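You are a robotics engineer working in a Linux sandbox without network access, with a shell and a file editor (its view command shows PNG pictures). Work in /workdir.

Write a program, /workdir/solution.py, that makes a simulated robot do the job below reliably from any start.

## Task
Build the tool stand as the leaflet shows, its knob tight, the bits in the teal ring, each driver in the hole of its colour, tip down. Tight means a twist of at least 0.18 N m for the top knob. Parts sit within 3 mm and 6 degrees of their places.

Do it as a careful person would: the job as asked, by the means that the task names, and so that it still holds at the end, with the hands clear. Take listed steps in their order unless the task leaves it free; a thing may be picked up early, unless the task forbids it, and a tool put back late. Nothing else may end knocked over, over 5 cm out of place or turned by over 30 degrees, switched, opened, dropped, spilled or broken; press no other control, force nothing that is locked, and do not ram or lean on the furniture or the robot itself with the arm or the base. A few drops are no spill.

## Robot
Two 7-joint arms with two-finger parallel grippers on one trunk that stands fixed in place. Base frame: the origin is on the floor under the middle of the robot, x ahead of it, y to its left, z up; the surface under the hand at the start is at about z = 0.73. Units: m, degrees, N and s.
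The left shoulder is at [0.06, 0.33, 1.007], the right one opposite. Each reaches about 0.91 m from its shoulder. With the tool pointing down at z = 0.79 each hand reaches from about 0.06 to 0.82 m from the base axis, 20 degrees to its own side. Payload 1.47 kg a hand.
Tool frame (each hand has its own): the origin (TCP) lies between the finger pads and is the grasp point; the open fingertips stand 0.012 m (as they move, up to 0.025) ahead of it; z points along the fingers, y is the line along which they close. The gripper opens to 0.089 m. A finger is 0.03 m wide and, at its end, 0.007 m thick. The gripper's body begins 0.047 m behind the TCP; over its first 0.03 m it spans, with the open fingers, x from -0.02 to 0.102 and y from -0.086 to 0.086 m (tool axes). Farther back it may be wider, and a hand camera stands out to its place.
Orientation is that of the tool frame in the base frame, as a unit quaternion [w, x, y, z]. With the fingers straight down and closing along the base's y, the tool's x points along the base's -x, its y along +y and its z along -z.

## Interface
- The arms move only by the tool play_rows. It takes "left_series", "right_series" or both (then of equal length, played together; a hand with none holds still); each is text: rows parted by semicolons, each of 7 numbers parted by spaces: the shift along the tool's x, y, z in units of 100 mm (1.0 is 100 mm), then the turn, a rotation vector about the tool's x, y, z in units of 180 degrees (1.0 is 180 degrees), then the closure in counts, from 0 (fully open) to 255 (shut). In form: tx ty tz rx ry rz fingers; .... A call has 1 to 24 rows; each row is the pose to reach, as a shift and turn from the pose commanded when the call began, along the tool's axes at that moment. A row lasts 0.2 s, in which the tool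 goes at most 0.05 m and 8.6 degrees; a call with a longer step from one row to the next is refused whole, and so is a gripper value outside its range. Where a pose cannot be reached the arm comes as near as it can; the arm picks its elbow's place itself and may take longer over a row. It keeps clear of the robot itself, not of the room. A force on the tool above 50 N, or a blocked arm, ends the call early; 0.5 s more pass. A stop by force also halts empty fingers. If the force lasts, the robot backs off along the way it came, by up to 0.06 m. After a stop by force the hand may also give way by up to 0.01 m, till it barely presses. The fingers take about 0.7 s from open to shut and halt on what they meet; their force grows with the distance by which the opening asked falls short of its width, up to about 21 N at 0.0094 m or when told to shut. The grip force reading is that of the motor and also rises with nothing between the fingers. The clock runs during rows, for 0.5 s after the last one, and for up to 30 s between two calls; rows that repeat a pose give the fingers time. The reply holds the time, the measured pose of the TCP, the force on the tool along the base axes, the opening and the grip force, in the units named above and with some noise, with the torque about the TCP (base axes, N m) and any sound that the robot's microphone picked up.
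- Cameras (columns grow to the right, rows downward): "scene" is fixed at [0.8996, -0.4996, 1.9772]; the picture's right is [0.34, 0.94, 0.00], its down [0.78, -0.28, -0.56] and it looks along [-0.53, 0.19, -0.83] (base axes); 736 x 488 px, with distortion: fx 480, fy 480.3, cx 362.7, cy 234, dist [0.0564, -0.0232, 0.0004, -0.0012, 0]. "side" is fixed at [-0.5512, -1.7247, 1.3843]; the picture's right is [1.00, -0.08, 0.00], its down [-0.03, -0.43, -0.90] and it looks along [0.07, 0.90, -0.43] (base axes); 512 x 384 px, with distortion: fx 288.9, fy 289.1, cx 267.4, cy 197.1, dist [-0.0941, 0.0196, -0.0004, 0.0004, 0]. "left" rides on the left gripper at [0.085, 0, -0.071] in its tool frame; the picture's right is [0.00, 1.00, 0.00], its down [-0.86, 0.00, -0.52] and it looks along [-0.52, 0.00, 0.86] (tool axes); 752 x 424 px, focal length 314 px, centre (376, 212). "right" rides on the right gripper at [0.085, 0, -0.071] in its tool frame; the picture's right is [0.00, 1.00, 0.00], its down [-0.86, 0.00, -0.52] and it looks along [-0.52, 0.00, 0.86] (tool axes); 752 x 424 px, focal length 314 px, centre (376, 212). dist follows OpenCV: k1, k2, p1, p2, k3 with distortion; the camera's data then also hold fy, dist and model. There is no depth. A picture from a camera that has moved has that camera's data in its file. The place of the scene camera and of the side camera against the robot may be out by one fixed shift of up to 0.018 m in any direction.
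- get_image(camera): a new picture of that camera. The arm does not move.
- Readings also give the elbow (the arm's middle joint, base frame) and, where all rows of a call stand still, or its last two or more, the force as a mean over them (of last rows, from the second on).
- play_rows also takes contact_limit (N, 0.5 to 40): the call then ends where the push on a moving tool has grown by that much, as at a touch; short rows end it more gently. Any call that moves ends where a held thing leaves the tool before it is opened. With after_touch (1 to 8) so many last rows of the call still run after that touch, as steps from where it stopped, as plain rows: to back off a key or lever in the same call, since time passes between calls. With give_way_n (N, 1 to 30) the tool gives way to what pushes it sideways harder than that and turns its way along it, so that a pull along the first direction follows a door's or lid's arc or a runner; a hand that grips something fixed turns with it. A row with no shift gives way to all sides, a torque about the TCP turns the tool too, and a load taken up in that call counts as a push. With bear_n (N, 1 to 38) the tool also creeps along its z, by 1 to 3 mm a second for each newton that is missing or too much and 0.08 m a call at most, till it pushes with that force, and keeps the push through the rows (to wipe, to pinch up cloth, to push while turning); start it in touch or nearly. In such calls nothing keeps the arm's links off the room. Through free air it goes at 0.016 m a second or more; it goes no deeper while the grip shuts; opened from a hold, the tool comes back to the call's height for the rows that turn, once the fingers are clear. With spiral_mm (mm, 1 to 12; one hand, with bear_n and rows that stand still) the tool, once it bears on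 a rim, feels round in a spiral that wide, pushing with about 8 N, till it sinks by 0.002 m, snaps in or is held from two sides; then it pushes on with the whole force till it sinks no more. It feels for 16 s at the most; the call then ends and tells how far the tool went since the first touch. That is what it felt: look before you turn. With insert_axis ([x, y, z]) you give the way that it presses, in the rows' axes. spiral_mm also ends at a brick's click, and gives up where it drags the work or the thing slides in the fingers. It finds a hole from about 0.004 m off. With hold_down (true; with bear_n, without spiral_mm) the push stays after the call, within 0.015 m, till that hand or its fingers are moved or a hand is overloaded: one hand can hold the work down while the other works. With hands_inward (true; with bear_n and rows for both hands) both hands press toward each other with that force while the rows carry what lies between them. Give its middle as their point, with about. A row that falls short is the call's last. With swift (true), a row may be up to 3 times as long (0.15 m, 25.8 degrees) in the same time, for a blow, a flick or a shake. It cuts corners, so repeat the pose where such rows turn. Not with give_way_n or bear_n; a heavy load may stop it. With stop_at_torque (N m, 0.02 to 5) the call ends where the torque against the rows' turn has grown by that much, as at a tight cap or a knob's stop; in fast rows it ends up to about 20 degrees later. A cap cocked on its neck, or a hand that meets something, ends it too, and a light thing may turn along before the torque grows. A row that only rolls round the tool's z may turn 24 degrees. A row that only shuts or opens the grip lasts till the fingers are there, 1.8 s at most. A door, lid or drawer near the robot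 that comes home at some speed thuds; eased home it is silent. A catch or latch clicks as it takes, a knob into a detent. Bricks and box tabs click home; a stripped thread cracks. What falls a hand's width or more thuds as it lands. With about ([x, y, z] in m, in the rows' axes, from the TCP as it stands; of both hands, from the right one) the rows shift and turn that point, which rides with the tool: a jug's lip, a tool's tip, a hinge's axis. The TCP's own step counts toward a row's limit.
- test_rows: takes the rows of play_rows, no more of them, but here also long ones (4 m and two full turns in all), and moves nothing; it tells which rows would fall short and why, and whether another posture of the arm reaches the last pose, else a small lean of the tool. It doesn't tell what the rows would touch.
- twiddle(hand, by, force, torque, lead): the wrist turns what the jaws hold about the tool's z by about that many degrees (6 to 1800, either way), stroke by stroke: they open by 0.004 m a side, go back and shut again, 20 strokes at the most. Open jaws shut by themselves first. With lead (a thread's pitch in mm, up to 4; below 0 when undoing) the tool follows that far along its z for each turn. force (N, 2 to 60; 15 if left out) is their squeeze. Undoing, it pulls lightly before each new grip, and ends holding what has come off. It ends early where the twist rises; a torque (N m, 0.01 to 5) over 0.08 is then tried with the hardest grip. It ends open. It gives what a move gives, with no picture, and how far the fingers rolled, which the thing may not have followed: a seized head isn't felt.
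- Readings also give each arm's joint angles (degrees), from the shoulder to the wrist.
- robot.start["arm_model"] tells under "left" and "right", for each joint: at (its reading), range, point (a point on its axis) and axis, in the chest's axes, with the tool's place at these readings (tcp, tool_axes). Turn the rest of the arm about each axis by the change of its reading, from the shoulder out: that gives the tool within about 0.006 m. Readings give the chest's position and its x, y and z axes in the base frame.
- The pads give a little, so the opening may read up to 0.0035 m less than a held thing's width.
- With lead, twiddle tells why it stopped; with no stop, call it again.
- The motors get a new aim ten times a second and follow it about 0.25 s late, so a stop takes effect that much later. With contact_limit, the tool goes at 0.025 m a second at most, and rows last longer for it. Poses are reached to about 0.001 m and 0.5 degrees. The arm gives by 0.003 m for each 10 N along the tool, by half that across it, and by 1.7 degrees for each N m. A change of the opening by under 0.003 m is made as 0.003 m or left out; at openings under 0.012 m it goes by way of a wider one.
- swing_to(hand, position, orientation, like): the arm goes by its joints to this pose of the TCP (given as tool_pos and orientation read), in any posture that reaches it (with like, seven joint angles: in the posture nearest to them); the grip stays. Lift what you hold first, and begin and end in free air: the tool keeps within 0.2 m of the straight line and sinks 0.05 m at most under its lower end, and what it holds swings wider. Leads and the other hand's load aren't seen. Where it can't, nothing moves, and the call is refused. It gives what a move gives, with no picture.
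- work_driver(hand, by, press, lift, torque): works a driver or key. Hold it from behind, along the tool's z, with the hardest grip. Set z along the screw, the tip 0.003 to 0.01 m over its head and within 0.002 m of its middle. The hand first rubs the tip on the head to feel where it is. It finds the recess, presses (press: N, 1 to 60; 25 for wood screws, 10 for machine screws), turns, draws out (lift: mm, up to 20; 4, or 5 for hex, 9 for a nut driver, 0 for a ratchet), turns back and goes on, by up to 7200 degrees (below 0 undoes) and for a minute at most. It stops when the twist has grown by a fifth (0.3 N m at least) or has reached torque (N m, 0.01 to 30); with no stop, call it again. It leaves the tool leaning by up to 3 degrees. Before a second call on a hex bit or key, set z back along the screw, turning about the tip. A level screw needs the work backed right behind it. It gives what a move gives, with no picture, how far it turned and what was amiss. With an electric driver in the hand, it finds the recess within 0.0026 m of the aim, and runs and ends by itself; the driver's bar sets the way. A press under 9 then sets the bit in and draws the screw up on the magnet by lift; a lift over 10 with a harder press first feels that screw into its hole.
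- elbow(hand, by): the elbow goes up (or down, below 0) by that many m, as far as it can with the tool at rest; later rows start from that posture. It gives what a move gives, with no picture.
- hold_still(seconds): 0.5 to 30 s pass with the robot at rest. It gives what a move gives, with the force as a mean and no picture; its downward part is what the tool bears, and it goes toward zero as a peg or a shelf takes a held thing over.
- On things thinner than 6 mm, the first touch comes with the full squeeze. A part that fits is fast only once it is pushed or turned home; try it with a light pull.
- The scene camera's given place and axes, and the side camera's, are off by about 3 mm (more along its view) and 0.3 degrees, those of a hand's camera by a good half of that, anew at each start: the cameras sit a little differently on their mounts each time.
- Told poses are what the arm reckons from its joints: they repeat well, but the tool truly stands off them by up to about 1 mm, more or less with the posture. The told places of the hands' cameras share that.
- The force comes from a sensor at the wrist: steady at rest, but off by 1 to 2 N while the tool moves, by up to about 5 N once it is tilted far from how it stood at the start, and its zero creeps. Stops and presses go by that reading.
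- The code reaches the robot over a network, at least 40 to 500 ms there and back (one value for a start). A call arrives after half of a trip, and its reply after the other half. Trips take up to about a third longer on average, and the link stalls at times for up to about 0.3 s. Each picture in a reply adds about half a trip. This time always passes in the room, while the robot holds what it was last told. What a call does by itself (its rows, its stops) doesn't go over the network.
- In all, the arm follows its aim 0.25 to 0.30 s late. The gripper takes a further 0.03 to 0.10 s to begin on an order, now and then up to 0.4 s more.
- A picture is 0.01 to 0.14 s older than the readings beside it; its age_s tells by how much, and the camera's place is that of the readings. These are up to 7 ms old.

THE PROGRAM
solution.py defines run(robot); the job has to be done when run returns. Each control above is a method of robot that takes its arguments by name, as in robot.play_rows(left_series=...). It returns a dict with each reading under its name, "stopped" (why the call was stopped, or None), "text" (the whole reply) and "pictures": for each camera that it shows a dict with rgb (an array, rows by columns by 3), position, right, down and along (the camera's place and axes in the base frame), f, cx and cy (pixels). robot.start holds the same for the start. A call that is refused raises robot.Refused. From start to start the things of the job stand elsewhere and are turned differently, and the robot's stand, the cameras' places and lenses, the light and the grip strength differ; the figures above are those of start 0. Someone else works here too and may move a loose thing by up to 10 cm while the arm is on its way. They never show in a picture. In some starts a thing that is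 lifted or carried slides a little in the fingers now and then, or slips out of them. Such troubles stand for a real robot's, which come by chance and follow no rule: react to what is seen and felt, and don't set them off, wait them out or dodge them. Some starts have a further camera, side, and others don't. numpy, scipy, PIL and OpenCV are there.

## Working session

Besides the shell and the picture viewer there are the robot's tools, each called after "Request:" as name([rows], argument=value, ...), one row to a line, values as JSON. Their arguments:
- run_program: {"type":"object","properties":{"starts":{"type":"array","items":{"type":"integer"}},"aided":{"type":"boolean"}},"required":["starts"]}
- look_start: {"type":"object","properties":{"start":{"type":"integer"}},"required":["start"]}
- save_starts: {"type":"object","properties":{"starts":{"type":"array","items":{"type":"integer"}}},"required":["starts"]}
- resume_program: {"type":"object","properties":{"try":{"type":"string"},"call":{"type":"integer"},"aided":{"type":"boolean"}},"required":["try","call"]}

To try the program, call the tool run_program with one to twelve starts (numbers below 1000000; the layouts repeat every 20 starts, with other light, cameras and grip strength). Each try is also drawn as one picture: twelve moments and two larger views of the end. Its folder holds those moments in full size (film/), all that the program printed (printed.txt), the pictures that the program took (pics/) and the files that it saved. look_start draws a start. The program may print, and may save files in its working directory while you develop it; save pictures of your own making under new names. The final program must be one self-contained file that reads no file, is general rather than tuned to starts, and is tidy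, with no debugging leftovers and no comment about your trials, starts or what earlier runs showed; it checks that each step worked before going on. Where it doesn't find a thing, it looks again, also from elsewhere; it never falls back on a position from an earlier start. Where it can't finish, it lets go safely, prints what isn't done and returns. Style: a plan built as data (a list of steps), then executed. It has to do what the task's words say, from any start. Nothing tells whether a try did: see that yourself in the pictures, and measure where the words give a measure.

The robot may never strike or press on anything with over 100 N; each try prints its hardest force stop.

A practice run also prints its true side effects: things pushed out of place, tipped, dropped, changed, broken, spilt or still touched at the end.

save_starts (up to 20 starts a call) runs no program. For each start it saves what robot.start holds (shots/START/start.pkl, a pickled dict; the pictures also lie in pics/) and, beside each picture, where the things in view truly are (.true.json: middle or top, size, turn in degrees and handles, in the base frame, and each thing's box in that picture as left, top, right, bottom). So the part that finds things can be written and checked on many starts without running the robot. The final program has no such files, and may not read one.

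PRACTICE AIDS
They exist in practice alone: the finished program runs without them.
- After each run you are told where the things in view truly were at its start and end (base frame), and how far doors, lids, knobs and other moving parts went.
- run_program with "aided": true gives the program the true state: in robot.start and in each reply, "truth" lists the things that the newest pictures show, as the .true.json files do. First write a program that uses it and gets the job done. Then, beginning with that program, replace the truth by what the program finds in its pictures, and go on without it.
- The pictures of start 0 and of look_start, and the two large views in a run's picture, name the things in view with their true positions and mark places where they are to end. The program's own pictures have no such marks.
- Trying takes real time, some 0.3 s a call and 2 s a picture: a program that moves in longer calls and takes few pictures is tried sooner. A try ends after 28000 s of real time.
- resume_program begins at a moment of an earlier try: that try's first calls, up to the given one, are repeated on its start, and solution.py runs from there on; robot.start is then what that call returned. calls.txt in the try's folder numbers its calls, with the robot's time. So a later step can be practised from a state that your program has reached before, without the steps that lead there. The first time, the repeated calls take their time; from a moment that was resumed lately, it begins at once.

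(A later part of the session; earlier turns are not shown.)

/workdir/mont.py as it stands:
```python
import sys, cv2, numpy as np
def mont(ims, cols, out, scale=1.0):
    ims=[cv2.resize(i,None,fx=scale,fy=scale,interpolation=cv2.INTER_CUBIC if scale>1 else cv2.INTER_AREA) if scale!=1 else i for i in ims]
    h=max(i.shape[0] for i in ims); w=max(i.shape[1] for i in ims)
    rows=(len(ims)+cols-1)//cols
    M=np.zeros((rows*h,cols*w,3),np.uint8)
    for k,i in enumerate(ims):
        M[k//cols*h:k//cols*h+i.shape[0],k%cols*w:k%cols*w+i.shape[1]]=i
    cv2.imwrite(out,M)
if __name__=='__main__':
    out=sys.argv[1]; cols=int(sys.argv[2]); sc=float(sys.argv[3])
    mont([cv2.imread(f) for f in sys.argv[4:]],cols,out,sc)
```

```bash
cd /workdir && cat src/c_vision.py src/d_rods.py
```

```text
# ---------------------------------------------------------------- pictures

class View:
    """A hand's camera at a pose of the tool, with the fingers that block its view."""

    def __init__(self, tool, shot, mount, opening):
        self.tool, self.camera, self.opening = tool, tool @ mount, opening
        self.eye = self.camera[:3, 3]
        self.focal, self.centre = shot["f"], np.array([shot["cx"], shot["cy"]]) + PIXEL_ORIGIN
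        self.size = np.array(np.shape(shot["rgb"])[1::-1])
        self.blockers = [Body(finger_shape(opening), tool)]

    def project(self, points):
        right, down, ahead = self.camera[:3, :3].T @ (np.reshape(points, (-1, 3)).T - self.eye[:, None])
        scale = self.focal / np.maximum(ahead, 1e-3)
        return np.stack([right * scale + self.centre[0], down * scale + self.centre[1]], -1).reshape(*points.shape[:-1], 2)

    def inside(self, pixels, border=3):
        within = (pixels > border) & (pixels < self.size - 1 - border)
        return within[..., 0] & within[..., 1]

    def cells(self, points):
        """The rows and columns of the pixels that are nearest to these points."""
        pixels = self.project(points)
        return tuple(np.clip(pixels[..., k] + 0.5, 0, self.size[k] - 1).astype(int) for k in (1, 0))

    def shows(self, points, others=()):
        clear = self.inside(self.project(points))
        for body in [*self.blockers, *others]:
            if clear.any():
                clear[clear] = ~body.hides(self.eye, points[clear])
        return clear

    @cached_property
    def rays(self):
        pixels = np.dstack(np.indices(self.size[::-1])[::-1])
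        return np.insert((pixels - self.centre) / self.focal, 2, 1, -1) @ self.camera[:3, :3].T

    def depth_of(self, bodies):
        """How far ahead each pixel meets one of these bodies, or else the table."""
        depth = (TABLE - self.eye[2]) / np.minimum(self.rays[..., 2], -0.02)
        for body in bodies:
            local = inverse(body.pose)
            for (normals, offsets), corners in zip(body.shape.solids, body.shape.corners):
                pixels = np.clip(self.project(carry(body.pose, corners)), 0, self.size).astype(int)
                box = tuple(slice(low, high + 1) for low, high in zip(pixels.min(0)[::-1], pixels.max(0)[::-1]))
                rate = self.rays[box] @ (normals @ local[:3, :3]).T
                crossing = (offsets - normals @ carry(local, self.eye)) / np.where(rate == 0, 1e-12, rate)
                enters = np.where(rate < 0, crossing, 0).max(-1)
                hit = (0 < enters) & (enters < np.where(rate >= 0, crossing, np.inf).min(-1)) & (enters < depth[box])
                depth[box][hit] = enters[hit]
        return depth


class Picture(View):
    def __init__(self, shot, mount, opening):
        told = shift(*shot["position"])
        told[:3, :3] = Rotation.from_matrix(np.c_[shot["right"], shot["down"], shot["along"]]).as_matrix()
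        super().__init__(told @ inverse(CAMERA_MOUNT), shot, mount, opening)
        self.rgb = cv2.GaussianBlur(np.asarray(shot["rgb"], np.float32), (0, 0), 0.7)
        self.grain = max(0.4, float(np.median(np.linalg.norm(np.gradient(self.rgb[::4], axis=1), axis=-1))))
        self.white = np.log(np.median(self.rgb, (0, 1)) + 4)

    def balance(self, middle):
        """Takes the work mat round this place as the reference for all colours."""
        spots = grid(middle, (-0.2, 0.1), (-0.27, 0.27), 0.01)
        spots = spots[self.shows(spots)]
        if len(spots) > 50:
            self.white = np.median(np.log(self.sample(self.rgb, self.project(spots)) + 4), 0)
        return self

    def relative(self, rgb):
        """Red and blue against green, and brightness, all as logarithms and relative to the mat."""
        red, green, blue = np.moveaxis(np.log(rgb + 4) - self.white, -1, 0)
        return np.stack([red - green, blue - green, green], -1)

    def colours(self, points):
        return self.relative(self.sample(self.rgb, self.project(points)))

    @cached_property
    def evidence(self):
        """For each of eight directions, how surely an edge across it runs by each pixel."""
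        smooth = cv2.GaussianBlur(self.rgb, (0, 0), 0.7)
        down, right = np.gradient(smooth, axis=(0, 1))
        layers = []
        for cos, sin in polar(1, np.arange(8) * 22.5).astype(np.float32):
            step = np.linalg.norm(cos * right + sin * down, axis=-1) - np.linalg.norm(cos * down - sin * right, axis=-1)
            step = np.maximum(step - 0.5 * self.grain, 0)
            layers.append(cv2.dilate(step / (step + 2 + self.grain), np.ones((3, 3))))
        hidden = np.ones(self.rgb.shape[:2], np.uint8)
        hidden[1:-1, 1:-1] = 0
        for box in finger_boxes(self.opening):
            corners = carry(self.tool, np.array(list(itertools.product(box[:2], box[2:4], box[4:]))) * MM)
            cv2.fillConvexPoly(hidden, cv2.convexHull(self.project(corners).astype(np.int32)), 1)
        return np.where(cv2.dilate(hidden, np.ones((5, 5))) > 0, np.float32(0.15), layers)

    def rate(self, shape, pose, shifts, turning=True):
        """How well the shape's edges are met at this pose, after each of some small shifts."""
        eye = carry(inverse(pose), self.eye)
        edges = shape.seen_from(eye)
        edges = edges[(edges[:, 7] <= turning) & ~shape.hides(eye, edges[:, :3])]
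        edges = edges[::1 + len(edges) // 160]
        across = self.trace(edges, pose)[1]
        layer = np.round(np.arctan2(across[:, 1], across[:, 0]) / (np.pi / 8)).astype(int) % 8
        row, column = self.cells(carry(pose, edges[:, :3]) + shifts[:, None])
        return self.evidence[layer, row, column].mean(1)

    def sample(self, image, pixels):
        table = pixels.astype(np.float32).reshape(-1, pixels.shape[-2], 2)
        values = cv2.remap(image, table, None, cv2.INTER_LINEAR, borderMode=cv2.BORDER_REPLICATE)
        return values.reshape(*pixels.shape[:-1], -1)

    def edges_of(self, shape, pose, others=()):
        """The shape's edge points that this picture would show."""
        eye = carry(inverse(pose), self.eye)
        edges = shape.seen_from(eye)
        edges = edges[~shape.hides(eye, edges[:, :3])]
        return edges[self.shows(carry(pose, edges[:, :3]), others)]

    def trace(self, edges, pose):
        """Where edge points fall in the picture, and the directions across them."""
        pixels = self.project(carry(pose, edges[:, :3]))
        along = unit(self.project(carry(pose, edges[:, :3] + 0.2 * MM * edges[:, 3:6])) - pixels)
        return pixels, np.stack([-along[:, 1], along[:, 0]], -1)

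    def nearest_steps(self, pixels, across, signs, reach):
        """How far across each edge point the likeliest step in tone lies, and how much to trust it."""
        offsets = np.arange(-np.ceil(2.5 * reach) - 1, np.ceil(2.5 * reach) + 1.1, 0.5)
        line = pixels[:, None] + offsets[:, None] * across[:, None]
        along = np.stack([across[:, 1], -across[:, 0]], -1)[:, None]
        profile = sum(self.sample(self.rgb, line + k * along) for k in (-1, 0, 1)) / 3
        slope = profile[:, 2:] - profile[:, :-2]
        strength = np.linalg.norm(slope, axis=-1) * (signs[:, None] * slope.sum(-1) >= 0)
        before, at, after = strength[:, :-2], strength[:, 1:-1], strength[:, 2:]
        peaks = (at >= before) & (at > after) & (at > 2 * self.grain)
        places = offsets[2:-2] + 0.25 * (before - after) / np.minimum(before - 2 * at + after, -1e-6) * peaks
        merit = peaks * np.sqrt(at) * np.exp(-0.5 * (places / reach) ** 2)
        best = np.arange(len(pixels)), merit.argmax(1)
        return places[best], (merit[best] > 0) * np.clip(at[best] / (8 * self.grain), 0, 1)


@dataclass
class Fit:
    pose: np.ndarray
    support: float = 0.0
    points: int = 0


def fit(shape, guess, pictures, doubt, others=(), reaches=(4, 2.5, 1.5, 1, 1), turning=True):
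    """Moves a shape until its edges lie on those of the pictures.

    doubt holds how far the guess may be off along (mm) and about (degrees) the shape's own axes.
    """
    prior = np.diag(1 / np.r_[np.array(doubt[:3]) * MM, np.radians(doubt[3:])] ** 2)
    pose, support, count = guess, 0.0, 0
    for reach in reaches:
        rates, misses, trust = [], [], []
        for picture in pictures:
            edges = picture.edges_of(shape, pose, others)
            edges = edges[edges[:, 7] <= turning]
            if len(edges) == 0:
                continue
            pixels, across = picture.trace(edges, pose)
            miss, weight = picture.nearest_steps(pixels, across, edges[:, 6], reach)
            moved = [picture.project(carry(nudged(pose, step), edges[:, :3])) for step in 1e-5 * np.eye(6)]
            rates.append(np.sum((np.array(moved) - pixels) * across, -1).T / 1e-5)
            misses.append(miss)
            trust.append(weight)
        if not rates:
            return Fit(pose)
        rates, misses, trust = map(np.concatenate, (rates, misses, trust))
        step, drift = np.zeros(6), step_between(guess, pose)
        for _ in range(4):
            weights = trust / (1 + ((misses - rates @ step) / (0.7 * reach)) ** 2) ** 2
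            step = np.linalg.solve(rates.T * weights @ rates + prior, rates.T * weights @ misses - prior @ drift)
        pose = nudged(pose, step)
        support, count = np.mean((np.abs(misses - rates @ step) < 0.9) * np.minimum(2 * trust, 1)), len(misses)
    return Fit(pose, float(support), count)


def fit_about(frame, bodies, pictures, doubt, others=()):
    """Fits bodies as one, with the doubt along this frame's axes, and from farther off if they are not met at once.

    The result's pose is the change that takes them to where they are seen.
    """
    group = Group(bodies, frame)

    def better(best, start):
        found = fit(group, start, pictures, doubt, others)
        return found if found.support > best.support + 0.08 else best

    best = fit(group, frame, pictures, doubt, others)
    if best.support < 0.7:
        for axis, sign in itertools.product(np.flatnonzero(np.array(doubt) > 1), (-2, 2)):
            best = better(best, nudged(frame, np.eye(6)[axis] * sign * doubt[axis] * (MM if axis < 3 else np.pi / 180)))
        best = better(best, best.pose)
    log("  fit", [getattr(b, "name", "") for b in bodies][:1], (step_between(frame, best.pose) * SC).round(1), round(best.support, 2), best.points)
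    return Fit(best.pose @ inverse(frame), best.support, best.points)


def measure_mount(shots):
    """The camera's true place on the hand, from where the open fingers show in these pictures."""
    outline, found = open_finger_outline(), []
    for shot in shots:
        picture = Picture(shot, CAMERA_MOUNT, FULL_OPENING)
        picture.blockers = []
        starts = [picture.tool @ shift(0, side, 0) @ shift(*ahead * CAMERA_MOUNT[:3, 2])
                  for side in (-1.5 * MM, 1.5 * MM) for ahead in (-4 * MM, 0, 4 * MM)]
        best = max((fit(outline, start, [picture], (5, 5, 5, 0.01, 0.01, 0.01), reaches=(6, 4, 2, 1, 1))
                    for start in starts), key=lambda result: result.support)
        if best.support > 0.8:
            found.append(step_between(best.pose, picture.tool))
    return nudged(np.eye(4), np.median(found, 0)) @ CAMERA_MOUNT if found else CAMERA_MOUNT


def colour_match(colours, wanted):
    """1 for the wanted colour, toward 0 for others; glare and shade are allowed for."""
    wanted = np.array(wanted)
    leeway = np.r_[0.15 + 0.7 * np.abs(wanted[:2]), 0.6 + 0.4 * np.abs(wanted[:2]).max()]
    return np.exp(-0.5 * np.sum(((colours - wanted) / leeway) ** 2, -1))


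def tint(kind, spots, picture):
    """How well the twelve best of these spots have a kind's colour; a polished face may glare."""
    return np.median(np.sort(colour_match(picture.colours(spots), kind.colour))[..., -12:], -1)


def settle(kind, rests, places, ground):
    """For each place, in which of these rests a thing lies lowest on the ground, and where it then is."""
    heights, pending = np.full((len(rests), len(places)), np.inf), np.arange(len(places))
    for rest, found in zip(rests, heights):
        points = carry(rest, kind.shape.points)
        points = points[np.argsort(points[:, 2])][::1 + len(points) // 130]
        found[pending] = (ground(places[pending, None] + points) - points[:, 2]).max(1)
        if rest is rests[0]:
            pending = np.flatnonzero(found + points[0, 2] > TABLE + MM)
    return heights.argmin(0), np.c_[places[:, :2], heights.min(0)]


def search(kind, rests, choices, places, picture):
    """The merits and poses of the likeliest things that lie at these places, each in the rest chosen for it."""
    spots, match, found = np.array([carry(rest, kind.shape.spots) for rest in rests]), np.zeros(len(places)), []
    seen = np.flatnonzero(picture.inside(picture.project(places + spots[choices, 0])))
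    for some in np.array_split(seen, 1 + len(seen) // 8000) if len(seen) else []:
        match[some] = tint(kind, spots[choices[some]] + places[some, None], picture)
    likely = np.flatnonzero(match > 0.15)
    tiles = np.floor(places[likely, :2] / 0.06) @ (1, 100) + 10000 * choices[likely]
    for tile in np.unique(tiles):
        members = likely[tiles == tile]
        middle, rest = places[members].mean(0), rests[choices[members[0]]]
        merit = picture.rate(kind.shape, shift(*middle) @ rest, places[members] - middle, turning=False)
        merit *= 0.5 + 0.5 * match[members]
        found.append((merit.max(), shift(*places[members[merit.argmax()]]) @ rest))
    return sorted(found, key=lambda entry: -entry[0])


def best_turn(shape, pose, pictures, others):
    """The turn about its own axis at which the marks of a keyed thing are met best."""
    turns, marks = [turn(Z, degrees) for degrees in np.arange(0, 360, 2.5)], shape.edges[shape.edges[:, 7] > 0]
    edges = np.concatenate([np.c_[carry(way, marks[:, :3]), carry(way, marks[:, 3:6]), marks[:, 6:]] for way in turns])
    met, seen = np.zeros((2, len(edges)))
    for picture in pictures:
        shown = np.flatnonzero(picture.shows(carry(pose, edges[:, :3]), others))
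        for some in np.array_split(shown, 1 + len(shown) // 8000) if len(shown) else []:
            miss, weight = picture.nearest_steps(*picture.trace(edges[some], pose), edges[some, 6], 1.5)
            met[some] += weight * np.exp(-0.5 * (miss / 1.5) ** 2)
        seen[shown] += 1
    met, seen = np.reshape([met, seen], (2, len(turns), -1)).sum(2)
    return pose @ turns[np.argmax(met / (seen + 1))]


def name_colours(colours):
    """Gives each of eight colours its own name from the palette."""
    distances = np.linalg.norm((np.array(colours)[:, None] - list(PALETTE.values())) * (1, 1, 0.4), axis=-1)
    return [list(PALETTE)[k] for k in linear_sum_assignment(distances ** 2)[1]]


# ---------------------------------------------------------------- finding a fallen bit or driver

class Changes:
    """Where a picture differs from an earlier one from the same place, but for the things known to have moved."""

    def __init__(self, picture, earlier, bodies, moved, part):
        self.picture, self.depth = picture, picture.depth_of(bodies)
        behind = np.minimum(self.depth + 2 * MM, picture.depth_of([]))
        covered = np.pad(np.uint8(picture.depth_of(moved + picture.blockers) < behind)[2:-2, 2:-2], 2, constant_values=1)
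        self.telling = cv2.dilate(covered, np.ones((5, 5))) == 0
        odd = self.difference(earlier, 2 * part.kind.radius * MM * picture.focal / 0.2)
        self.strength = np.clip(odd / (2 * np.percentile(odd, 80) + 0.03) - 0.3, 0, 1) * self.telling
        if part.colour is not None:
            self.strength *= np.sqrt(colour_match(picture.relative(picture.rgb), PALETTE[part.colour]))

    def difference(self, earlier, width):
        """The change in tone at each pixel, without slight shifts and without changes of light over wide areas."""
        picture = self.picture
        places = earlier.project(picture.eye + picture.rays * self.depth[..., None])
        greys = [np.uint8(rgb.mean(-1)) for rgb in (picture.rgb, picture.sample(earlier.rgb, places))]
        flow = cv2.DISOpticalFlow_create(cv2.DISOPTICAL_FLOW_PRESET_MEDIUM).calc(*greys, None)
        changes = []
        for slip in (0, np.clip(flow, -4, 4)):
            now, before = np.log(picture.rgb + 20), np.log(picture.sample(earlier.rgb, places + slip) + 20)
            ratio = np.uint8(np.clip(128.5 + 128 * (now - before), 0, 255))
            now -= cv2.medianBlur(ratio, 2 * int(2.5 * width) + 1) / 128 - 1
            near = np.ones((3, 3))
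            changes.append(np.abs(now - np.clip(now, cv2.erode(before, near), cv2.dilate(before, near))).max(-1))
        return np.minimum(*changes)

    def read(self, points):
        """How much has changed at these points, and whether the picture can tell."""
        cells, ahead = self.picture.cells(points), (points - self.picture.eye) @ self.picture.camera[:3, 2]
        tells = (ahead < self.depth[cells] + 2 * MM) & self.telling[cells]
        return self.strength[cells] * tells, tells

    def merit(self, kind, middles, axes):
        """High where all along a rod's stout part has changed, but not on both sides of it or beyond its ends."""
        middles, half = middles[:, None], np.ptp(kind.stout) / 2 * MM * axes[:, None]
        across = np.cross(axes[:, None], unit(middles - self.picture.eye))
        line, aside = middles + np.linspace(-0.95, 0.95, 8)[:, None] * half, kind.radius * MM * unit(across)
        (one, tells), (other, _) = (self.read(line + side * aside) for side in (-0.45, 0.45))
        flanks = np.minimum(*(self.read(line[:, 1::2] + side * aside)[0] for side in (-2.5, 2.5)))
        beyond = self.read(middles + np.c_[[-1.35, 1.35]] * half)[0]
        size = np.linalg.norm(across[:, 0], axis=-1) + 0.15
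        return size * (((one + other) / 2 - 0.35 * tells).mean(1) - 0.7 * flanks.mean(1) - 0.1 * beyond.mean(1))

    def suspects(self, height):
        """Points along the rays through the changes, from the surface behind them up to this height."""
        found = np.flatnonzero(self.strength > 0.5)
        found = found[::1 + len(found) // 8000]
        depths = self.depth.ravel()[found, None] - np.arange(2 * MM, height, 3 * MM)
        return (self.picture.eye + self.picture.rays.reshape(-1, 1, 3)[found] * depths[..., None]).reshape(-1, 3)


def search_rod(kind, views, ground, allowed):
    """The merit, middle and axis of the likeliest rod that rests on the ground and shows in these views."""
    def merit(middles, axes):
        along = (np.linspace(0, kind.height, 7) - np.mean(kind.stout)) * MM
        points = middles[:, None] + np.r_[along, -along][:, None] * axes[:, None]
        afloat = np.maximum((points[..., 2] - ground(points)).min(1) - (kind.radius + 2) * MM, 0)
        return sum(view.merit(kind, middles, axes) for view in views) - afloat / 0.01 - 9 * ~allowed(middles)

    points = np.concatenate([view.suspects(0.7 * kind.height * MM + 0.01) for view in views])
    points = points[allowed(points)]
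    agreement = sum(strength - 0.35 * tells for strength, tells in (view.read(points) for view in views))
    points = points[np.argsort(-agreement)[:20000]]
    points = points[np.sort(np.unique(np.round(points / (1.2 * kind.radius * MM)), axis=0, return_index=True)[1])][:600]
    rises = np.linspace(0, 1, 100) ** 1.5
    axes = np.c_[polar(np.sqrt(1 - rises[:, None] ** 2), 137.5 * np.arange(100)), rises]
    middles, axes = np.repeat(points, len(axes), 0), np.tile(axes, (len(points), 1))
    merits, found = merit(middles, axes), [(0.0, None, None)]
    length, chance = np.ptp(kind.stout) * MM, np.random.default_rng(0)
    while len(found) < 12 and np.any(merits > 0):
        middle, axis = middles[merits.argmax()], axes[merits.argmax()]
        merits[(np.linalg.norm(middles - middle, axis=1) < length / 2) & (np.abs(axes @ axis) > 0.7)] = 0
        for scale in (1, 0.6, 0.35, 0.2):
            noise = scale * np.r_[np.zeros((1, 7)), chance.normal(size=(300, 7))]
            tried = (middle + 0.6 * kind.radius * MM * noise[:, :3] + 0.15 * length * noise[:, 3:4] * axis,
                     unit(axis + 0.12 * noise[:, 4:]))
            rated = merit(*tried)
            middle, axis = (values[rated.argmax()] for values in tried)
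        found.append((rated.max(), middle, axis))
    return max(found, key=lambda entry: entry[0])


def pose_along(point, axis, height):
    """The pose of a rod with this axis that has this height (mm) at the point; its y axis lies level."""
    pose = shift(*point) @ turn(Z, np.degrees(np.arctan2(axis[1], axis[0])))
    return pose @ turn(Y, np.degrees(np.arccos(np.clip(axis[2], -1, 1)))) @ shift(z=-height * MM)


class Outlines:
    """Tells how well a rod's outline shows in a picture. Edges are summed along the rod, since steel is faint."""

    def __init__(self, picture, kind, others):
        self.picture, self.kind = picture, kind
        depth = cv2.erode(np.float32(picture.depth_of(others + picture.blockers)), np.ones((5, 5)))
        self.layers = np.dstack([np.log(picture.rgb + 20), depth])

    def scores(self, axis, middles):
        """The merits of rods with this axis at these middles, and how much they count; the picture may be out by 1 mm."""
        picture, centre = self.picture, middles.mean(0)
        across = np.cross(axis, unit(centre - picture.eye))
        weight, across = np.linalg.norm(across), unit(across)
        sights, normal = middles - picture.eye, np.cross(axis, across)
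        places = picture.eye + sights * ((centre - picture.eye) @ normal / (sights @ normal))[:, None] - centre
        pitch = np.array([self.kind.height / 40 * MM, 0.8 * np.linalg.norm(centre - picture.eye) / picture.focal])
        places = places @ np.c_[axis, across] / pitch
        reach = np.minimum(np.abs(places).max(0) + (28, 8 + self.kind.radius * 2 * MM / pitch[1]), 90).astype(int)
        lengths, widths = (np.arange(-count, count + 1) * step for count, step in zip(reach, pitch))
        points = centre + lengths[:, None, None] * axis + widths[:, None] * across
        pixels = picture.project(points)
        patch = picture.sample(self.layers, pixels)
        ahead = (points - picture.eye) @ picture.camera[:3, 2]
        clear = np.float32(picture.inside(pixels) & (ahead < patch[..., 3] + 0.008))
        merit = self.match(patch[..., :3], clear, pitch)
        for sigma in np.array([1.0, 0.8]) * MM / pitch:
            steps = np.arange(-int(2.5 * sigma) - 1, int(2.5 * sigma) + 2)
            merit = np.max([np.roll(merit, step, 0) - 0.02 * (step / sigma) ** 2 for step in steps], 0).T
        layers = np.dstack([merit, cv2.blur(clear, (9, 41))])
        return weight * picture.sample(layers, (places + reach)[None, :, ::-1])[0].T

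    def match(self, tones, clear, pitch):
        """For each place of a patch that runs along the rod: edges where its outline is, and none just outside."""
        def at(layer, height, side):
            offset = np.array([side, height - kind.height / 2]) * MM / pitch[::-1]
            return cv2.warpAffine(layer, np.c_[np.eye(2), -offset], layer.shape[::-1])

        kind, (along, across) = self.kind, np.gradient(tones, axis=(0, 1)) * clear[..., None]
        across = cv2.blur(across, (1, 9))
        sides = np.linalg.norm(across, axis=-1) - 0.8 * np.linalg.norm(cv2.GaussianBlur(across, (15, 1), 0), axis=-1)
        sides = np.maximum(sides, 0) / (np.abs(sides) + 0.004) - 0.15 * cv2.blur(clear, (1, 9))
        merit, count = 0, 0
        for height, side in itertools.product(np.array([-0.15, 0.1, 0.25, 0.4, 0.53, 0.75, 0.88, 1.15]) * kind.height, (-1, 1)):
            radii = [radius / MM for _, _, radius, bottom, top in kind.shape.rods if bottom <= height * MM <= top]
            if radii:
                outside = max(radii[0] + 3.5 * pitch[1] / MM, kind.radius)
                merit, count = merit + at(sides, height, side * radii[0]), count + 1
            else:
                outside = kind.radius * (1 if height < 0 else 0.5)
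            merit = merit - 0.5 * at(sides, height, side * outside)
        steps = cv2.blur(np.linalg.norm(along, axis=-1), (int(1.6 * kind.radius * MM / pitch[1]) | 1, 1))
        steps /= steps + 0.02
        shoulders, plain = (np.mean([at(steps, height, 0) for height in heights], 0)
                            for heights in (kind.shoulders, np.linspace(*kind.shoulders[:2], 7)[1:-1]))
        return merit / count + 0.7 * (shoulders - plain)


def axes_round(axis, spread, step):
    """Directions within this many degrees of an axis."""
    frame, steps = pose_along(np.zeros(3), axis, 0), np.arange(-spread, spread + 0.1, step)
    return [(frame @ turn(X, a) @ turn(Y, b))[:3, 2] for a in steps for b in steps if np.hypot(a, b) <= spread]


def level_round(point, reach):
    return grid(point, (-reach, reach), (-reach, reach), 0.4 * MM) + (point[2] - TABLE) * Z


def best_rod(outlines, trials, others):
    """The best rod among these trials, each an axis and the middles to try it at, that is none of the other rods."""
    kind, best = outlines[0].kind, Fit(np.eye(4), -np.inf)
    taken = np.reshape([other.middle for other in others if other.kind is kind], (-1, 3))
    for axis, middles in trials:
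        merits, weights = sum(outline.scores(axis, middles) for outline in outlines)
        apart = np.linalg.norm(np.cross(middles[:, None] - taken, Z), axis=-1).min(1, initial=1)
        merits = merits / (0.3 + weights) - (axis[2] ** 2 > 0.7) * (apart < 2.5 * kind.radius * MM)
        if merits.max() > best.support:
            best = Fit(pose_along(middles[merits.argmax()], axis, kind.height / 2), merits.max())
    return best


def in_hole(kind, hole):
    """The trials for a rod that stands in a hole; a bit has room to lean."""
    return [(axis, hole[None, :3, 3] + kind.height / 2 * MM * axis) for axis in axes_round(Z, 18 * (kind is BIT), 6)]


def fit_rod(kind, middle, axis, pictures, others, floor, holes):
    """The rod near this line: leaning any way, but rather in one of these holes, or flat or upright on the floor.

    A bit that stands shows less than one that lies, and its shadow looks much like one that lies.
    """
    outlines, half = [Outlines(picture, kind, others) for picture in pictures], kind.height / 2 * MM
    across, along = np.arange(-7, 7.1, 1.4) * MM, np.arange(-half / 2, half / 2, 1.4 * MM)
    box = carry(pose_along(np.zeros(3), axis, 0), np.stack(np.meshgrid(across, across, along), -1).reshape(-1, 3))
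    ways = [(0.3 if kind is BIT else 0.03, in_hole(kind, hole)) for hole in holes
            if np.linalg.norm(hole[:3, 3] + half * Z - middle) < 0.025]
    for way in (axis, -axis):
        centre = middle + (half - np.mean(kind.stout) * MM) * way
        ways.append((0, [(tried, centre + box) for tried in axes_round(way, *((18, 6) if kind is BIT else (6, 1.5)))]))
        if kind is BIT and abs(axis[2]) < 0.5 and middle[2] < floor + 0.008:
            places = level_round(np.r_[centre[:2], floor + 2.1 * MM], 7 * MM)
            ways.append((0.08, [(carry(turn(Z, degrees), unit(way * (1, 1, 0))), places) for degrees in range(-24, 25, 3)]))
    if kind is BIT:
        ways.append((0.25, [(Z, level_round(np.r_[middle[:2], floor + half], 20 * MM))]))
    results = [(best_rod(outlines, trials, others), bonus) for bonus, trials in ways]
    log("   rods", *[f"\n      {bonus} {(carry(found.pose, (0, 0, half)) / MM).round(1)} {found.pose[:3, 2]} {found.support:.2f}" for found, bonus in results])
    return max(results, key=lambda result: result[0].support + result[1] * (result[0].support > 0.25))[0]
```

```bash
cd /workdir && cat devhook.py && cat sm.sh lg.sh && grep -n -i "twist\|twiddle" runs/025_start33/log.txt | cut -c1-330 | head -30
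```

```text
# ================= development hook
import os as _os, pickle as _pk, time as _time, traceback as _tb
SC = np.array([1e3] * 3 + [57.3] * 3)
np.set_printoptions(suppress=True, precision=2, linewidth=200)
_f = open("log.txt", "w")
def log(*a):
    if a != (None,): _print(*a, file=_f, flush=True)
_NAMES = {"teal ring": "bit ring", "knob": "top knob"}
class _Rec:
    def __init__(s, r):
        s.r, s.start, s.Refused, s.n, s.last, s.move = r, r.start, r.Refused, globals().get("OFFSET", 0), r.start, globals().get("OFFSET", 0)
        if "left" not in r.start.get("pictures", {}):
            s.start = dict(r.start, pictures={c: r.get_image(camera=c)["pictures"][c] for c in ("left", "right")}); s.n += 2
    def __getattr__(s, name):
        def call(**kw):
            s.n += 1
            try: rep = getattr(s.r, name)(**kw)
            except s.Refused as e:
                log(f"   #{s.n} REFUSED {name} {str(e)[:200]}"); raise
            if name == "get_image":
                c = kw["camera"]
                p = dict(rep["pictures"][c]); p["rgb"] = cv2.imencode(".png", p["rgb"])[1]
                a = _B[0].arms[c == "right"]
                _pk.dump({"pic": p, "opening": s.last.get(c + "_opening"), "mount": a.mount, "side": c,
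                          "truth": rep.get("truth"), "world": {b.name: (b.pose, b.state) for b in _B[0].parts.values()},
                          "colours": {b.name: b.colour for b in _B[0].parts.values()}, "hold": a.hold, "load": a.load and a.load.name}, open(f"p{s.n:03d}.pkl", "wb"))
                extra = ""
                for q in _B[0].parts.values():
                    if q.state == "lost" and q.slot is None and q.pose is not None:
                        extra += "".join(f" TRUE {t['centre']} tilt {t['tilt']}" for t in rep.get("truth") or [] if _NAMES.get(q.name, q.name) == t["name"])
                if a.load is not None and rep.get("truth"):
                    T = a.pose @ a.hold; mid = carry(T, (0, 0, a.load.kind.height / 2 * MM))
                    word = _NAMES.get(a.load.name, {"bit": "spare bit", "dri": "driver"}.get(a.load.name[:3], a.load.name))
                    ts = [t for t in rep["truth"] if word in t["name"]]
                    if ts:
                        t = min(ts, key=lambda t: np.linalg.norm(t["centre"] - mid)); d = (t["centre"] - mid) @ a.pose[:3, :3] / MM
                        extra = f"TRUE-held(tool) {d.round(1)} tilt {t['tilt']} mine {lean_of(T):.0f} dyaw {wrapped(t['yaw'] + 90 - yaw_of(T)):.0f}"
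                for q in _B[0].in_state("lost", "loose"):
                    if q.kind.stout and rep.get("truth"):
                        known = [b.middle for b in _B[0].bodies(q)]
                        for t in rep["truth"]:
                            if ("spare" if q.kind is BIT else "driver") in t["name"] and min(np.linalg.norm(k - t["centre"]) for k in known) > 0.006:
                                extra += f" TRUE {t['centre']} tilt {t['tilt']}"
                log(f"   #{s.n} pic {c}", extra)
            elif name != "test_rows":
                s.last, s.move = rep, s.n
                h = kw.get("hand") or ("left" if "left_series" in kw else "right")
                extra = [l for l in rep["text"].split("\n") if not l.startswith(("time", "left_", "right_", "chest", "stopped")) and "joints allow" not in l]
                rows = kw.get(h + "_series", "").count(";") + 1
                stop = (rep["stopped"] or "").replace("the force on the tool changed by as much as was asked", "CONTACT").split("; the commanded")[0]
                log(f"   #{s.n} t{rep['time']:.0f} {name[:4]}{rows} {h[0]} {rep[h+'_tool_pos']} o{rep[h+'_opening']} F{rep[h+'_wrist_force']} J{[round(j) for j in rep[h+'_joint angles']]}", stop, *extra)
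            else:
                if "fall short" in rep["text"]: log(f"   #{s.n} test", rep["text"][:200])
            return rep
        return call
_B = []
def dump(bench):
    d = {"arms": [({k: v for k, v in vars(a).items() if k in ("mount", "closure", "bias", "hold")}, a.load and a.load.name, a.grip and vars(a.grip)) for a in bench.arms],
         "more": {b.name: {k: v for k, v in vars(b).items() if k not in ("shape", "kind")} for b in bench.parts.values()},
         "holes": bench.hole_colours, "leaflet": bench.leaflet.pose, "dir": _os.getcwd(),
         "record": bench.record and ([(a.side, p) for a, p in bench.record.views], {k: (p.source, p.number) for k, p in bench.record.pictures.items()}, {q.name: p for q, p in bench.record.poses.items()})}
    _pk.dump(d, open(f"s{bench.robot.move:03d}.pkl", "wb")); log(f"   state s{bench.robot.move:03d}")
def restore(bench, f):
    d = _pk.load(open("/workdir/runs/" + f, "rb"))
    for n, v in d["more"].items():
        vars(getattr(bench, n) if n in ("base", "rack") else bench.parts[n]).update(v)
    for a, (v, load, seen) in zip(bench.arms, d["arms"]):
        vars(a).update(v); a.load = load and bench.parts[load]; a.grip = seen and Grip(**seen)
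        a.read(bench.robot.start)
    bench.hole_colours = d["holes"]; bench.leaflet.pose = d.get("leaflet")
    if bench.post is not None: bench.ground = ground_round(bench.post, bench.leaflet.pose if bench.leaflet.pose is not None else shift(*bench.post + 0.125 * X))
    if d.get("record"):
        v, pics, poses = d["record"]; P = {}
        for k, (src, n) in pics.items():
            src = src or f.split("/")[0]
            e = _pk.load(open(f"/workdir/runs/{src}/p{n:03d}.pkl", "rb"))
            P[k] = Picture(dict(e["pic"], rgb=cv2.imdecode(e["pic"]["rgb"], 1)), e["mount"], e["opening"]); P[k].source, P[k].number = src, n
        bench.record = Record([(bench.arms[a == "right"], p) for a, p in v], P, {bench.parts[n]: p for n, p in poses.items()})
_look = Arm.look
def _look2(s):
    p = _look(s); p.number, p.source = s.robot.n, None
    return p
Arm.look = _look2
_init = Bench.__init__
def _init2(s, r):
    _init(s, r); _B.append(s)
    if globals().get("STATE"): restore(s, STATE)
Bench.__init__ = _init2
_run = run
_print = print
def print(*a, **k):
    _print(*a, **k); log("PRINT", *a)
def run(robot):
    t = _time.time(); c = _time.process_time()
    try:
        _run(_Rec(robot))
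    except Exception:
        log(_tb.format_exc()); _print(_tb.format_exc()[-600:])
    log("real", round(_time.time() - t), "cpu", round(_time.process_time() - c))
#!/bin/bash
# summary of a run: mishaps, finder lines, timing
P="runs/$1*"; [ -f runs/$1/log.txt ] && P=runs/$1; for d in $P; do [ -f $d/log.txt ] || continue; echo "## $d $(grep -E '^real' $d/log.txt)"
awk '/^==/{step=$0; sub(/== /,"",step)} / pic /{ if (match($0,/TRUE \[.*/)) t=substr($0,RSTART)} /left the tool/&&/#/&&!/PRINT/{print "SLIP", step, $1,$3,$5,$6,$7, substr($0,index($0,"stopped in"),18)} /^(DROP|suspect|PRINT|spiral|twist)/{print} /^found/{print $0, t; t=""} /Error|Traceback/{print} /^INSPECT/{i=1;s="";next} i&&/^    (bit|driver)/{s=s" "$3"/"$4} END{print "INSPECT" s}' $d/log.txt | sed 's/np.float64//g; s/PRINT [^:]*:/!!/; s/  */ /g; s/; the commanded.*//; s/stopped on its way.*/slip/' | cut -c1-${W:-150}; done
#!/bin/bash
# lg.sh RUN START from to : compact log
awk -v a="$2" -v b="$3" '$0~a{p=1} p{print} p&&b!=""&&$0~b{exit}' runs/$1/log.txt | sed 's/np.float64//g; s/ F\[/ F[/; s/stopped in //; s/(right hand)//; s/(left hand)//' | cut -c1-${W:-150}
242:twist None
243:   #168 t520 twid1 r [0.5389, 0.0121, 0.8799] o0.0403 F[-0.2, 0.7, 0.3] J[32, 27, 5, 95, -4, 57, 51] the twist at the wrist rose to the torque asked for fingers rolled: 829.0 strokes: 8
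244:twist the twist at the wrist rose to the torque asked for
245:   #169 t532 twid1 r [0.539, 0.0114, 0.8796] o0.0395 F[0.0, 1.0, 0.2] J[31, 27, 6, 96, -4, 57, 47] the twist at the wrist rose to the torque asked for fingers rolled: -1.0 strokes: 2
246:twist the twist at the wrist rose to the torque asked for
248:twist None
250:twist None
```

```bash
cd /workdir && cat dev.py v/t_views.py v/t_cl.py v/collect.py
```

```text
import glob, cv2, numpy as np, pickle
from mont import mont
exec(''.join(open(f).read() for f in sorted(glob.glob('src/[a-z]_*.py'))))
def load(f): return pickle.load(open(f,'rb'))['pic']
def draw(pic,items,k=3,pad=15,gain=1.5,box=None):
    im=(255*(np.clip(pic.rgb[...,::-1],0,255)/255)**(1/gain)).astype(np.uint8)
    U=[pic.trace(pic.edges_of(s,p),p)[0] for s,p in items]; U=np.concatenate(U) if U else np.zeros((0,2))
    if box is None:
        lo=np.maximum(U.min(0)-pad,0).astype(int); hi=(U.max(0)+pad).astype(int)
    else: lo,hi=np.array(box[:2]),np.array(box[2:])
    im=cv2.resize(im[lo[1]:hi[1],lo[0]:hi[0]],None,fx=k,fy=k,interpolation=cv2.INTER_CUBIC)
    for u in U: cv2.circle(im,tuple((((u-lo+0.5)*k-0.5)*16).astype(int).tolist()),14,(0,0,255),-1,cv2.LINE_AA,4)
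    return im[::-1,::-1].copy()
np.set_printoptions(suppress=True, precision=2, linewidth=200)
SC=np.array([1e3]*3+[57.3]*3)
def log(*a): print(*a)
def rp(run,n,start='*'):
    d=pickle.load(open(glob.glob(f'runs/{run:03d}_start{start}/p{n:03d}.pkl')[0],'rb'))
    pic=Picture(dict(d['pic'],rgb=cv2.imdecode(d['pic']['rgb'],1)),d['mount'],d['opening'])
    b=d['world']['base'][0]
    pic.balance((0.5,0) if b is None else b[:3,3])
    return pic,d
def full(pic,items=(),k=1,gain=1.3): return draw(pic,items,k=k,gain=gain,box=(0,0,752,424))
import sys,time; sys.path.insert(0,'/workdir')
exec(open('dev.py').read())
class R:
    start=pickle.load(open('shots/1/start.pkl','rb'))
def mk(f):
    b=Bench(R); d=pickle.load(open(f,'rb'))
    for n,v in d['more'].items(): vars(b.parts[n]).update(v)
    return b
if __name__=='__main__':
    b=mk('runs/012_start1/s100.pkl'); b.visit=lambda v:{}
    for k in (BIT,DRIVER):
        t=time.time(); record_bench(b,k); print(time.time()-t)
        for a,p in b.record.views: print(a.side,((p[:3,3]-b.post)/MM).round(),((carry(p,CAMERA_MOUNT[:3,3])-b.post)/MM).round(),round(heading_of(p)),round(lean_of(p@DOWN)),round(a.strain(p),1))
import sys; sys.path.insert(0,'/workdir')
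exec(open('dev.py').read())
def crop(pic,p,r=45,k=3,marks=()):
    c=pic.project(np.array(p,float)).astype(int); x=int(np.clip(c[0]-r,0,752-2*r)); y=int(np.clip(c[1]-r,0,424-2*r))
    im=draw(pic,[],k=k,box=(x,y,x+2*r,y+2*r))[::-1,::-1].copy()
    for m,col in marks:
        u=((pic.project(np.array(m))-(x,y)+0.5)*k-0.5).astype(int)
        for q in u: cv2.circle(im,tuple(q.tolist()),3,col,1,cv2.LINE_AA)
    return im[::-1,::-1].copy()
if __name__=='__main__':
  rows=[]
  for s,ns,p,a in ((4,[318,322,325,329],(.5275,-.1825,.7365),(.92,.39,0)),(2,[241,244,248,251],(.5,-.306,.748),(.18,-.25,.95)),(17,[271,274,278,281],(.55,-.3073,.7367),(-.7,-.71,0))):
    p=np.array(p);a=np.array(a)
    rows.append(np.hstack([crop(rp(23,n,s)[0],p,marks=[([p-.014*a,p+.014*a],(0,0,255))]) for n in ns]))
  cv2.imwrite('v/o.png',np.vstack(rows))
DROPS=("bit","driver"); SPAN=(-0.12,0.95)
import time as _t
SEED=int(_t.time()*1000)%100000
# fault injection: each listed part is let fall once on its first carry
_rng=np.random.default_rng(globals().get('SEED',1)); _done=set(); _fly=Bench.fly
def _fly2(s, arm, end, opening=None):
    p=arm.load
    if p is None or p.name in _done or not any(p.name.startswith(w) for w in DROPS) or _rng.uniform()>globals().get('RATE',1):
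        if p is not None: _done.add(p.name)
        return _fly(s, arm, end, opening)
    _done.add(p.name)
    poses=s.way_to(arm,end); k=max(0,min(21,int(len(poses)*_rng.uniform(*globals().get('SPAN',(0.1,0.8))))))
    rows=arm.rows(poses[:k+2]); key=list(rows)[0]; c=int(255*(1-(arm.grip.width+14)/88.8))
    rr=[r if i<k else r.rsplit(' ',1)[0]+f' {c}' for i,r in enumerate(rows[key].split(';'))]
    arm.read(s.robot.play_rows(**{key:';'.join(rr)})); arm.open_to(0)
    log("DROP",p.name,((poses[k]@arm.hold)[:3,3]-s.post)/MM)
    raise Mishap("dropped on purpose")
Bench.fly=_fly2
def _unknown(bench, part, ns):
    known=[b.middle for b in bench.bodies(part)]
    for n in ns:
        for t in _pk.load(open(f"p{n:03d}.pkl","rb"))["truth"] or []:
            if ("spare" if part.kind is BIT else "driver") in t["name"] and min(np.linalg.norm(k-t["centre"]) for k in known)>0.005: return t
def collect(bench, step):
    part=bench.parts[step.part]
    try:
        insert(bench, part, step.seat, "placed"); return
    except Mishap: recover(bench)
    if part.state!="lost": return
    n0=bench.robot.n; views=changes_for(bench,part); last=part.pose
    t=_unknown(bench,part,[v.picture.number for v in views]); relief=Relief(bench.bodies())
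    merit,middle,axis=search_rod(part.kind,views,lambda p:relief.under(p,2*MM),lambda p:np.all(np.abs(p[...,:2]-bench.post[:2]+(0.08,0))<(0.28,0.5),-1))
    st=np.mean(part.kind.stout)
    guess=pose_along(middle,axis,st) if middle is not None else bench.rack.pose@part.slot
    if t and np.linalg.norm(carry(guess,(0,0,st*MM))-t["centre"])>0.02:
        guess=pose_along(np.array(t["centre"]),carry(turn(Z,t["yaw"]+90)@turn(Y,t["tilt"]),Z),part.kind.height/2)
    if not t and merit<0.8: guess=bench.rack.pose@part.slot
    pics=bench.close_ups(part,guess,5)
    t=t or _unknown(bench,part,[p.number for p in pics])
    _pk.dump({"name":part.name,"last":last,"tour":{k:v.picture.number for k,v in zip(sorted(bench.record.pictures,key=lambda k:bench.record.pictures[k].number),views)},
              "record":{k:p.number for k,p in bench.record.pictures.items()},"poses":{q.name:p for q,p in bench.record.poses.items()},
              "suspect":(merit,middle,axis),"guess":guess,"close":[p.number for p in pics],"truth":t,"leaflet":bench.leaflet.pose},open(f"c{n0:04d}.pkl","wb"))
    log("SAMPLE",part.name,round(merit,2),None if middle is None else middle/MM,t and (t["centre"],t["tilt"],t["yaw"]))
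    if t and np.linalg.norm(carry(guess,(0,0,part.kind.height/2*MM))-t["centre"])<0.02: guess=shift(*t["centre"]-carry(guess,(0,0,part.kind.height/2*MM)))@guess
    part.pose,part.state=guess,"loose"
_k=[s.action for s in PLAN].index(fit_bit)
PLAN[:]=PLAN[:_k]+[Step(s.text,collect,s.part,s.seat,True) for s in PLAN if s.action is fit_bit]+[Step("note",note_bench,DRIVER)]+\
  [Step(f"driver {d}",collect,f"driver {d}",Seat("colour disc",(*DRIVER_HOLES[h],DRIVER_SEAT),60),True) for d,h in zip(_rng.permutation(8)[:2]+1,_rng.permutation(8))]
TRIES,ROUNDS=3,1
```

```bash
cd /workdir && sed -n 228,262p runs/025_start33/log.txt | cut -c1-260; for d in runs/023_* runs/025_*; do echo $d $(awk '/^== screw/{p=1} /^== read the colours of the dr/{p=0} p&&/^lower/{printf "L%s ", $5} p&&/twid/{match($0,/\[[^]]*\]/); split(substr($0,RSTART+1,RLENGTH-2),a,","); match($0,/rolled: [-0-9.]*/); printf "z%s r%s ", a[3], substr($0,RSTART+8,RLENGTH-8)}' $d/log.txt); done
```

```text
   #159 t364 play2 r [0.5418, -0.2894, 0.7613] o0.027 F[-0.3, 0.0, 0.7] J[29, 24, -24, 125, 18, 33, 92] 
gripped 0.027 [-0.3  0.   0.7]
back out [0. 0. 4.]
   #160 t365 play3 r [0.5419, -0.2888, 0.7812] o0.027 F[-0.5, 0.5, -0.6] J[30, 22, -25, 125, 16, 36, 93] 
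   #161 pic right 
  fit [''] [-0.7 -0.1  1.2  0.   0.8 -0. ] 0.77 78
   #163 t371 play24 r [0.5399, -0.0933, 0.8916] o0.027 F[-0.6, 0.6, -0.5] J[32, 17, -6, 108, 2, 55, -45] 
   #164 t374 play13 r [0.5379, 0.0123, 0.9016] o0.027 F[-0.6, 0.6, -0.5] J[27, 26, 11, 94, -6, 61, -122] 
   #165 pic right 
  fit [''] [-0.3  0.1  0.5 -0.   0.2 -0. ] 0.77 80
  fit ['base'] [ 0.1 -0.3  0.  -0.   0.   0. ] 0.78 541
   #166 t378 play20 r [0.539, 0.0113, 0.8883] o0.027 F[0.2, 0.1, 0.3] J[27, 26, 11, 95, -7, 58, -122] stopped in row 11 (right hand): CONTACT
lower True [ 0.88 -0.52  5.86] [0.2 0.1 0.3] [-0.1  -0.12  0.01]
   #167 t442 twid1 r [0.5398, 0.0125, 0.8839] o0.0403 F[-0.5, 0.0, 0.3] J[52, 29, -20, 94, 10, 59, 176]  fingers rolled: 1210.0 strokes: 7
twist None
   #168 t520 twid1 r [0.5389, 0.0121, 0.8799] o0.0403 F[-0.2, 0.7, 0.3] J[32, 27, 5, 95, -4, 57, 51] the twist at the wrist rose to the torque asked for fingers rolled: 829.0 strokes: 8
twist the twist at the wrist rose to the torque asked for
   #169 t532 twid1 r [0.539, 0.0114, 0.8796] o0.0395 F[0.0, 1.0, 0.2] J[31, 27, 6, 96, -4, 57, 47] the twist at the wrist rose to the torque asked for fingers rolled: -1.0 strokes: 2
twist the twist at the wrist rose to the torque asked for
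   #170 t598 twid1 r [0.539, 0.0112, 0.8862] o0.0395 F[-0.5, 0.4, 0.8] J[0, 34, 45, 94, -26, 62, -170]  fingers rolled: -950.0 strokes: 6
twist None
   #171 t670 twid1 r [0.539, 0.0108, 0.8936] o0.0407 F[-0.5, 0.7, 0.2] J[-1, 33, 45, 95, -25, 61, -172]  fingers rolled: -900.0 strokes: 6
twist None
   #172 t672 play2 r [0.539, 0.0108, 0.8936] o0.0262 F[-0.5, 0.7, 0.3] J[-1, 33, 45, 95, -25, 61, -172] 
   #173 t673 play2 r [0.539, 0.0108, 0.8936] o0.0262 F[2.6, 3.7, -8.2] J[-1, 33, 45, 95, -25, 61, -172] 
   #174 pic right 
  fit [''] [-2.5 -0.1  8.3 -0.  -5.8 -0. ] 0.76 75
   #176 t676 play14 r [0.4832, -0.073, 0.891] o0.0262 F[-0.4, 2.9, -19.0] J[-14, 11, 46, 121, -9, 49, -152] stopped in row 8 (right hand): the force on the tool passed its limit at 50 N (the readings are from after the stop) stops so far: 1, the hardest at 50 
PRINT screw the knob tight: the right arm stopped on its way: stopped in row 8 (right hand): the force on the tool passed its limit at 50 N (the readings are from after the stop); the commanded pose is now the measured one
   #178 t679 play6 r [0.5389, 0.011, 0.9136] o0.0262 F[-0.5, 1.4, -18.8] J[4, 34, 40, 86, -20, 72, -134]  stops so far: 1, the hardest at 50 N
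   #179 pic right 
  fit [''] [-1.6  0.1 -6.9 -0.   1.  -0. ] 0.7 60
  fit ['base'] [-0.3 -0.1 -0.1  0.  -0.   0.4] 0.25 563
   #180 t685 play19 r [0.2996, -0.4198, 1.0379] o0.0262 F[-0.3, 1.2, -18.5] J[-32, -45, 7, 142, 6, 83, -152]  stops so far: 1, the hardest at 50 N
   #181 t689 play18 l [0.5117, 0.0197, 0.9043] o0.0885 F[-0.1, -0.2, -0.1] J[23, 19, 13, 104, -5, 58, -161]  stops so far: 1, the hardest at 50 N
runs/023_start0 L-0.56 z 0.8831 r1210.0 z 0.8795 r890.0 z 0.8799 r1.0
runs/023_start1 L5.99] z 0.8856 r900.0 z 0.882 r900.0 z 0.8811 r293.0
runs/023_start11 L4. z 0.8913 r1.0 z 0.9021 r-60.0 z 0.9021 r0.0 z 0.9021 r0.0
runs/023_start13 L7.61] z 0.8892 r2.0 z 0.9004 r-104.0 z 0.9003 r0.0 z 0.9003 r0.0 L-0.02 z 0.8841 r1210.0 z 0.8812 r861.0
runs/023_start14 L-0.09 z 0.8939 r1.0 z 0.8945 r-220.0 z 0.8945 r0.0 z 0.8945 r0.0 L-0.3 z 0.9005 r60.0 z 0.9005 r0.0 z 0.9005 r0.0 z 0.9005 r0.0 z 0.9005 r0.0 z 0.9005 r0.0 z 0.9005 r0.0 z 0.9005 r0.0 z 0.9005 r0.0
runs/023_start16 L5.74] z 0.8847 r1210.0 z 0.8814 r840.0
runs/023_start17 L-0.56 z 0.8848 r1190.0 z 0.8814 r900.0 z 0.8817 r1.0
runs/023_start2 L5.74] z 0.8828 r1210.0 z 0.8804 r850.0
runs/023_start3 L-0.55 z 0.8844 r1210.0 z 0.8815 r851.0
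runs/023_start4 L-0.13 z 0.8849 r1210.0 z 0.8821 r849.0
runs/023_start5 L-0.88 z 0.8844 r1210.0 z 0.8824 r880.0 z 0.8822 r1.0
runs/023_start6 L5.43] z 0.8869 r970.0 z 0.8848 r900.0 z 0.8836 r231.0
runs/025_start27 L-0.78 z 0.8844 r1210.0 z 0.8811 r880.0
runs/025_start28 L-0.34 z 0.8865 r1210.0 z 0.8834 r850.0
runs/025_start29 L6.13] z 0.8846 r1200.0 z 0.8813 r850.0
runs/025_start30 L6.01] z 0.8852 r900.0 z 0.8821 r900.0 z 0.881 r283.0
runs/025_start31
runs/025_start32 L6.19] z 0.8844 r1210.0 z 0.8811 r861.0
runs/025_start33 L-0.52 z 0.8839 r1210.0 z 0.8799 r829.0 z 0.8796 r-1.0 z 0.8862 r-950.0 z 0.8936 r-900.0
runs/025_start34 L5.93] z 0.8844 r960.0 z 0.8807 r900.0 z 0.8801 r234.0
runs/025_start35 L5.89] z 0.8864 r910.0 z 0.8819 r900.0 z 0.8809 r283.0
runs/025_start36 L5.84] z 0.8834 r1210.0 z 0.8793 r838.0 z 0.8825 r-831.0 z 0.8869 r-900.0 z 0.8887 r-735.0 L-0.19 z 0.8843 r1190.0 z 0.8821 r858.0
runs/025_start38 L-0.75 z 0.8833 r1190.0 z 0.8809 r890.0 z 0.8809 r10.0
runs/025_start39 L-0.2 z 0.8844 r1210.0 z 0.882 r890.0 z 0.8816 r1.0
```

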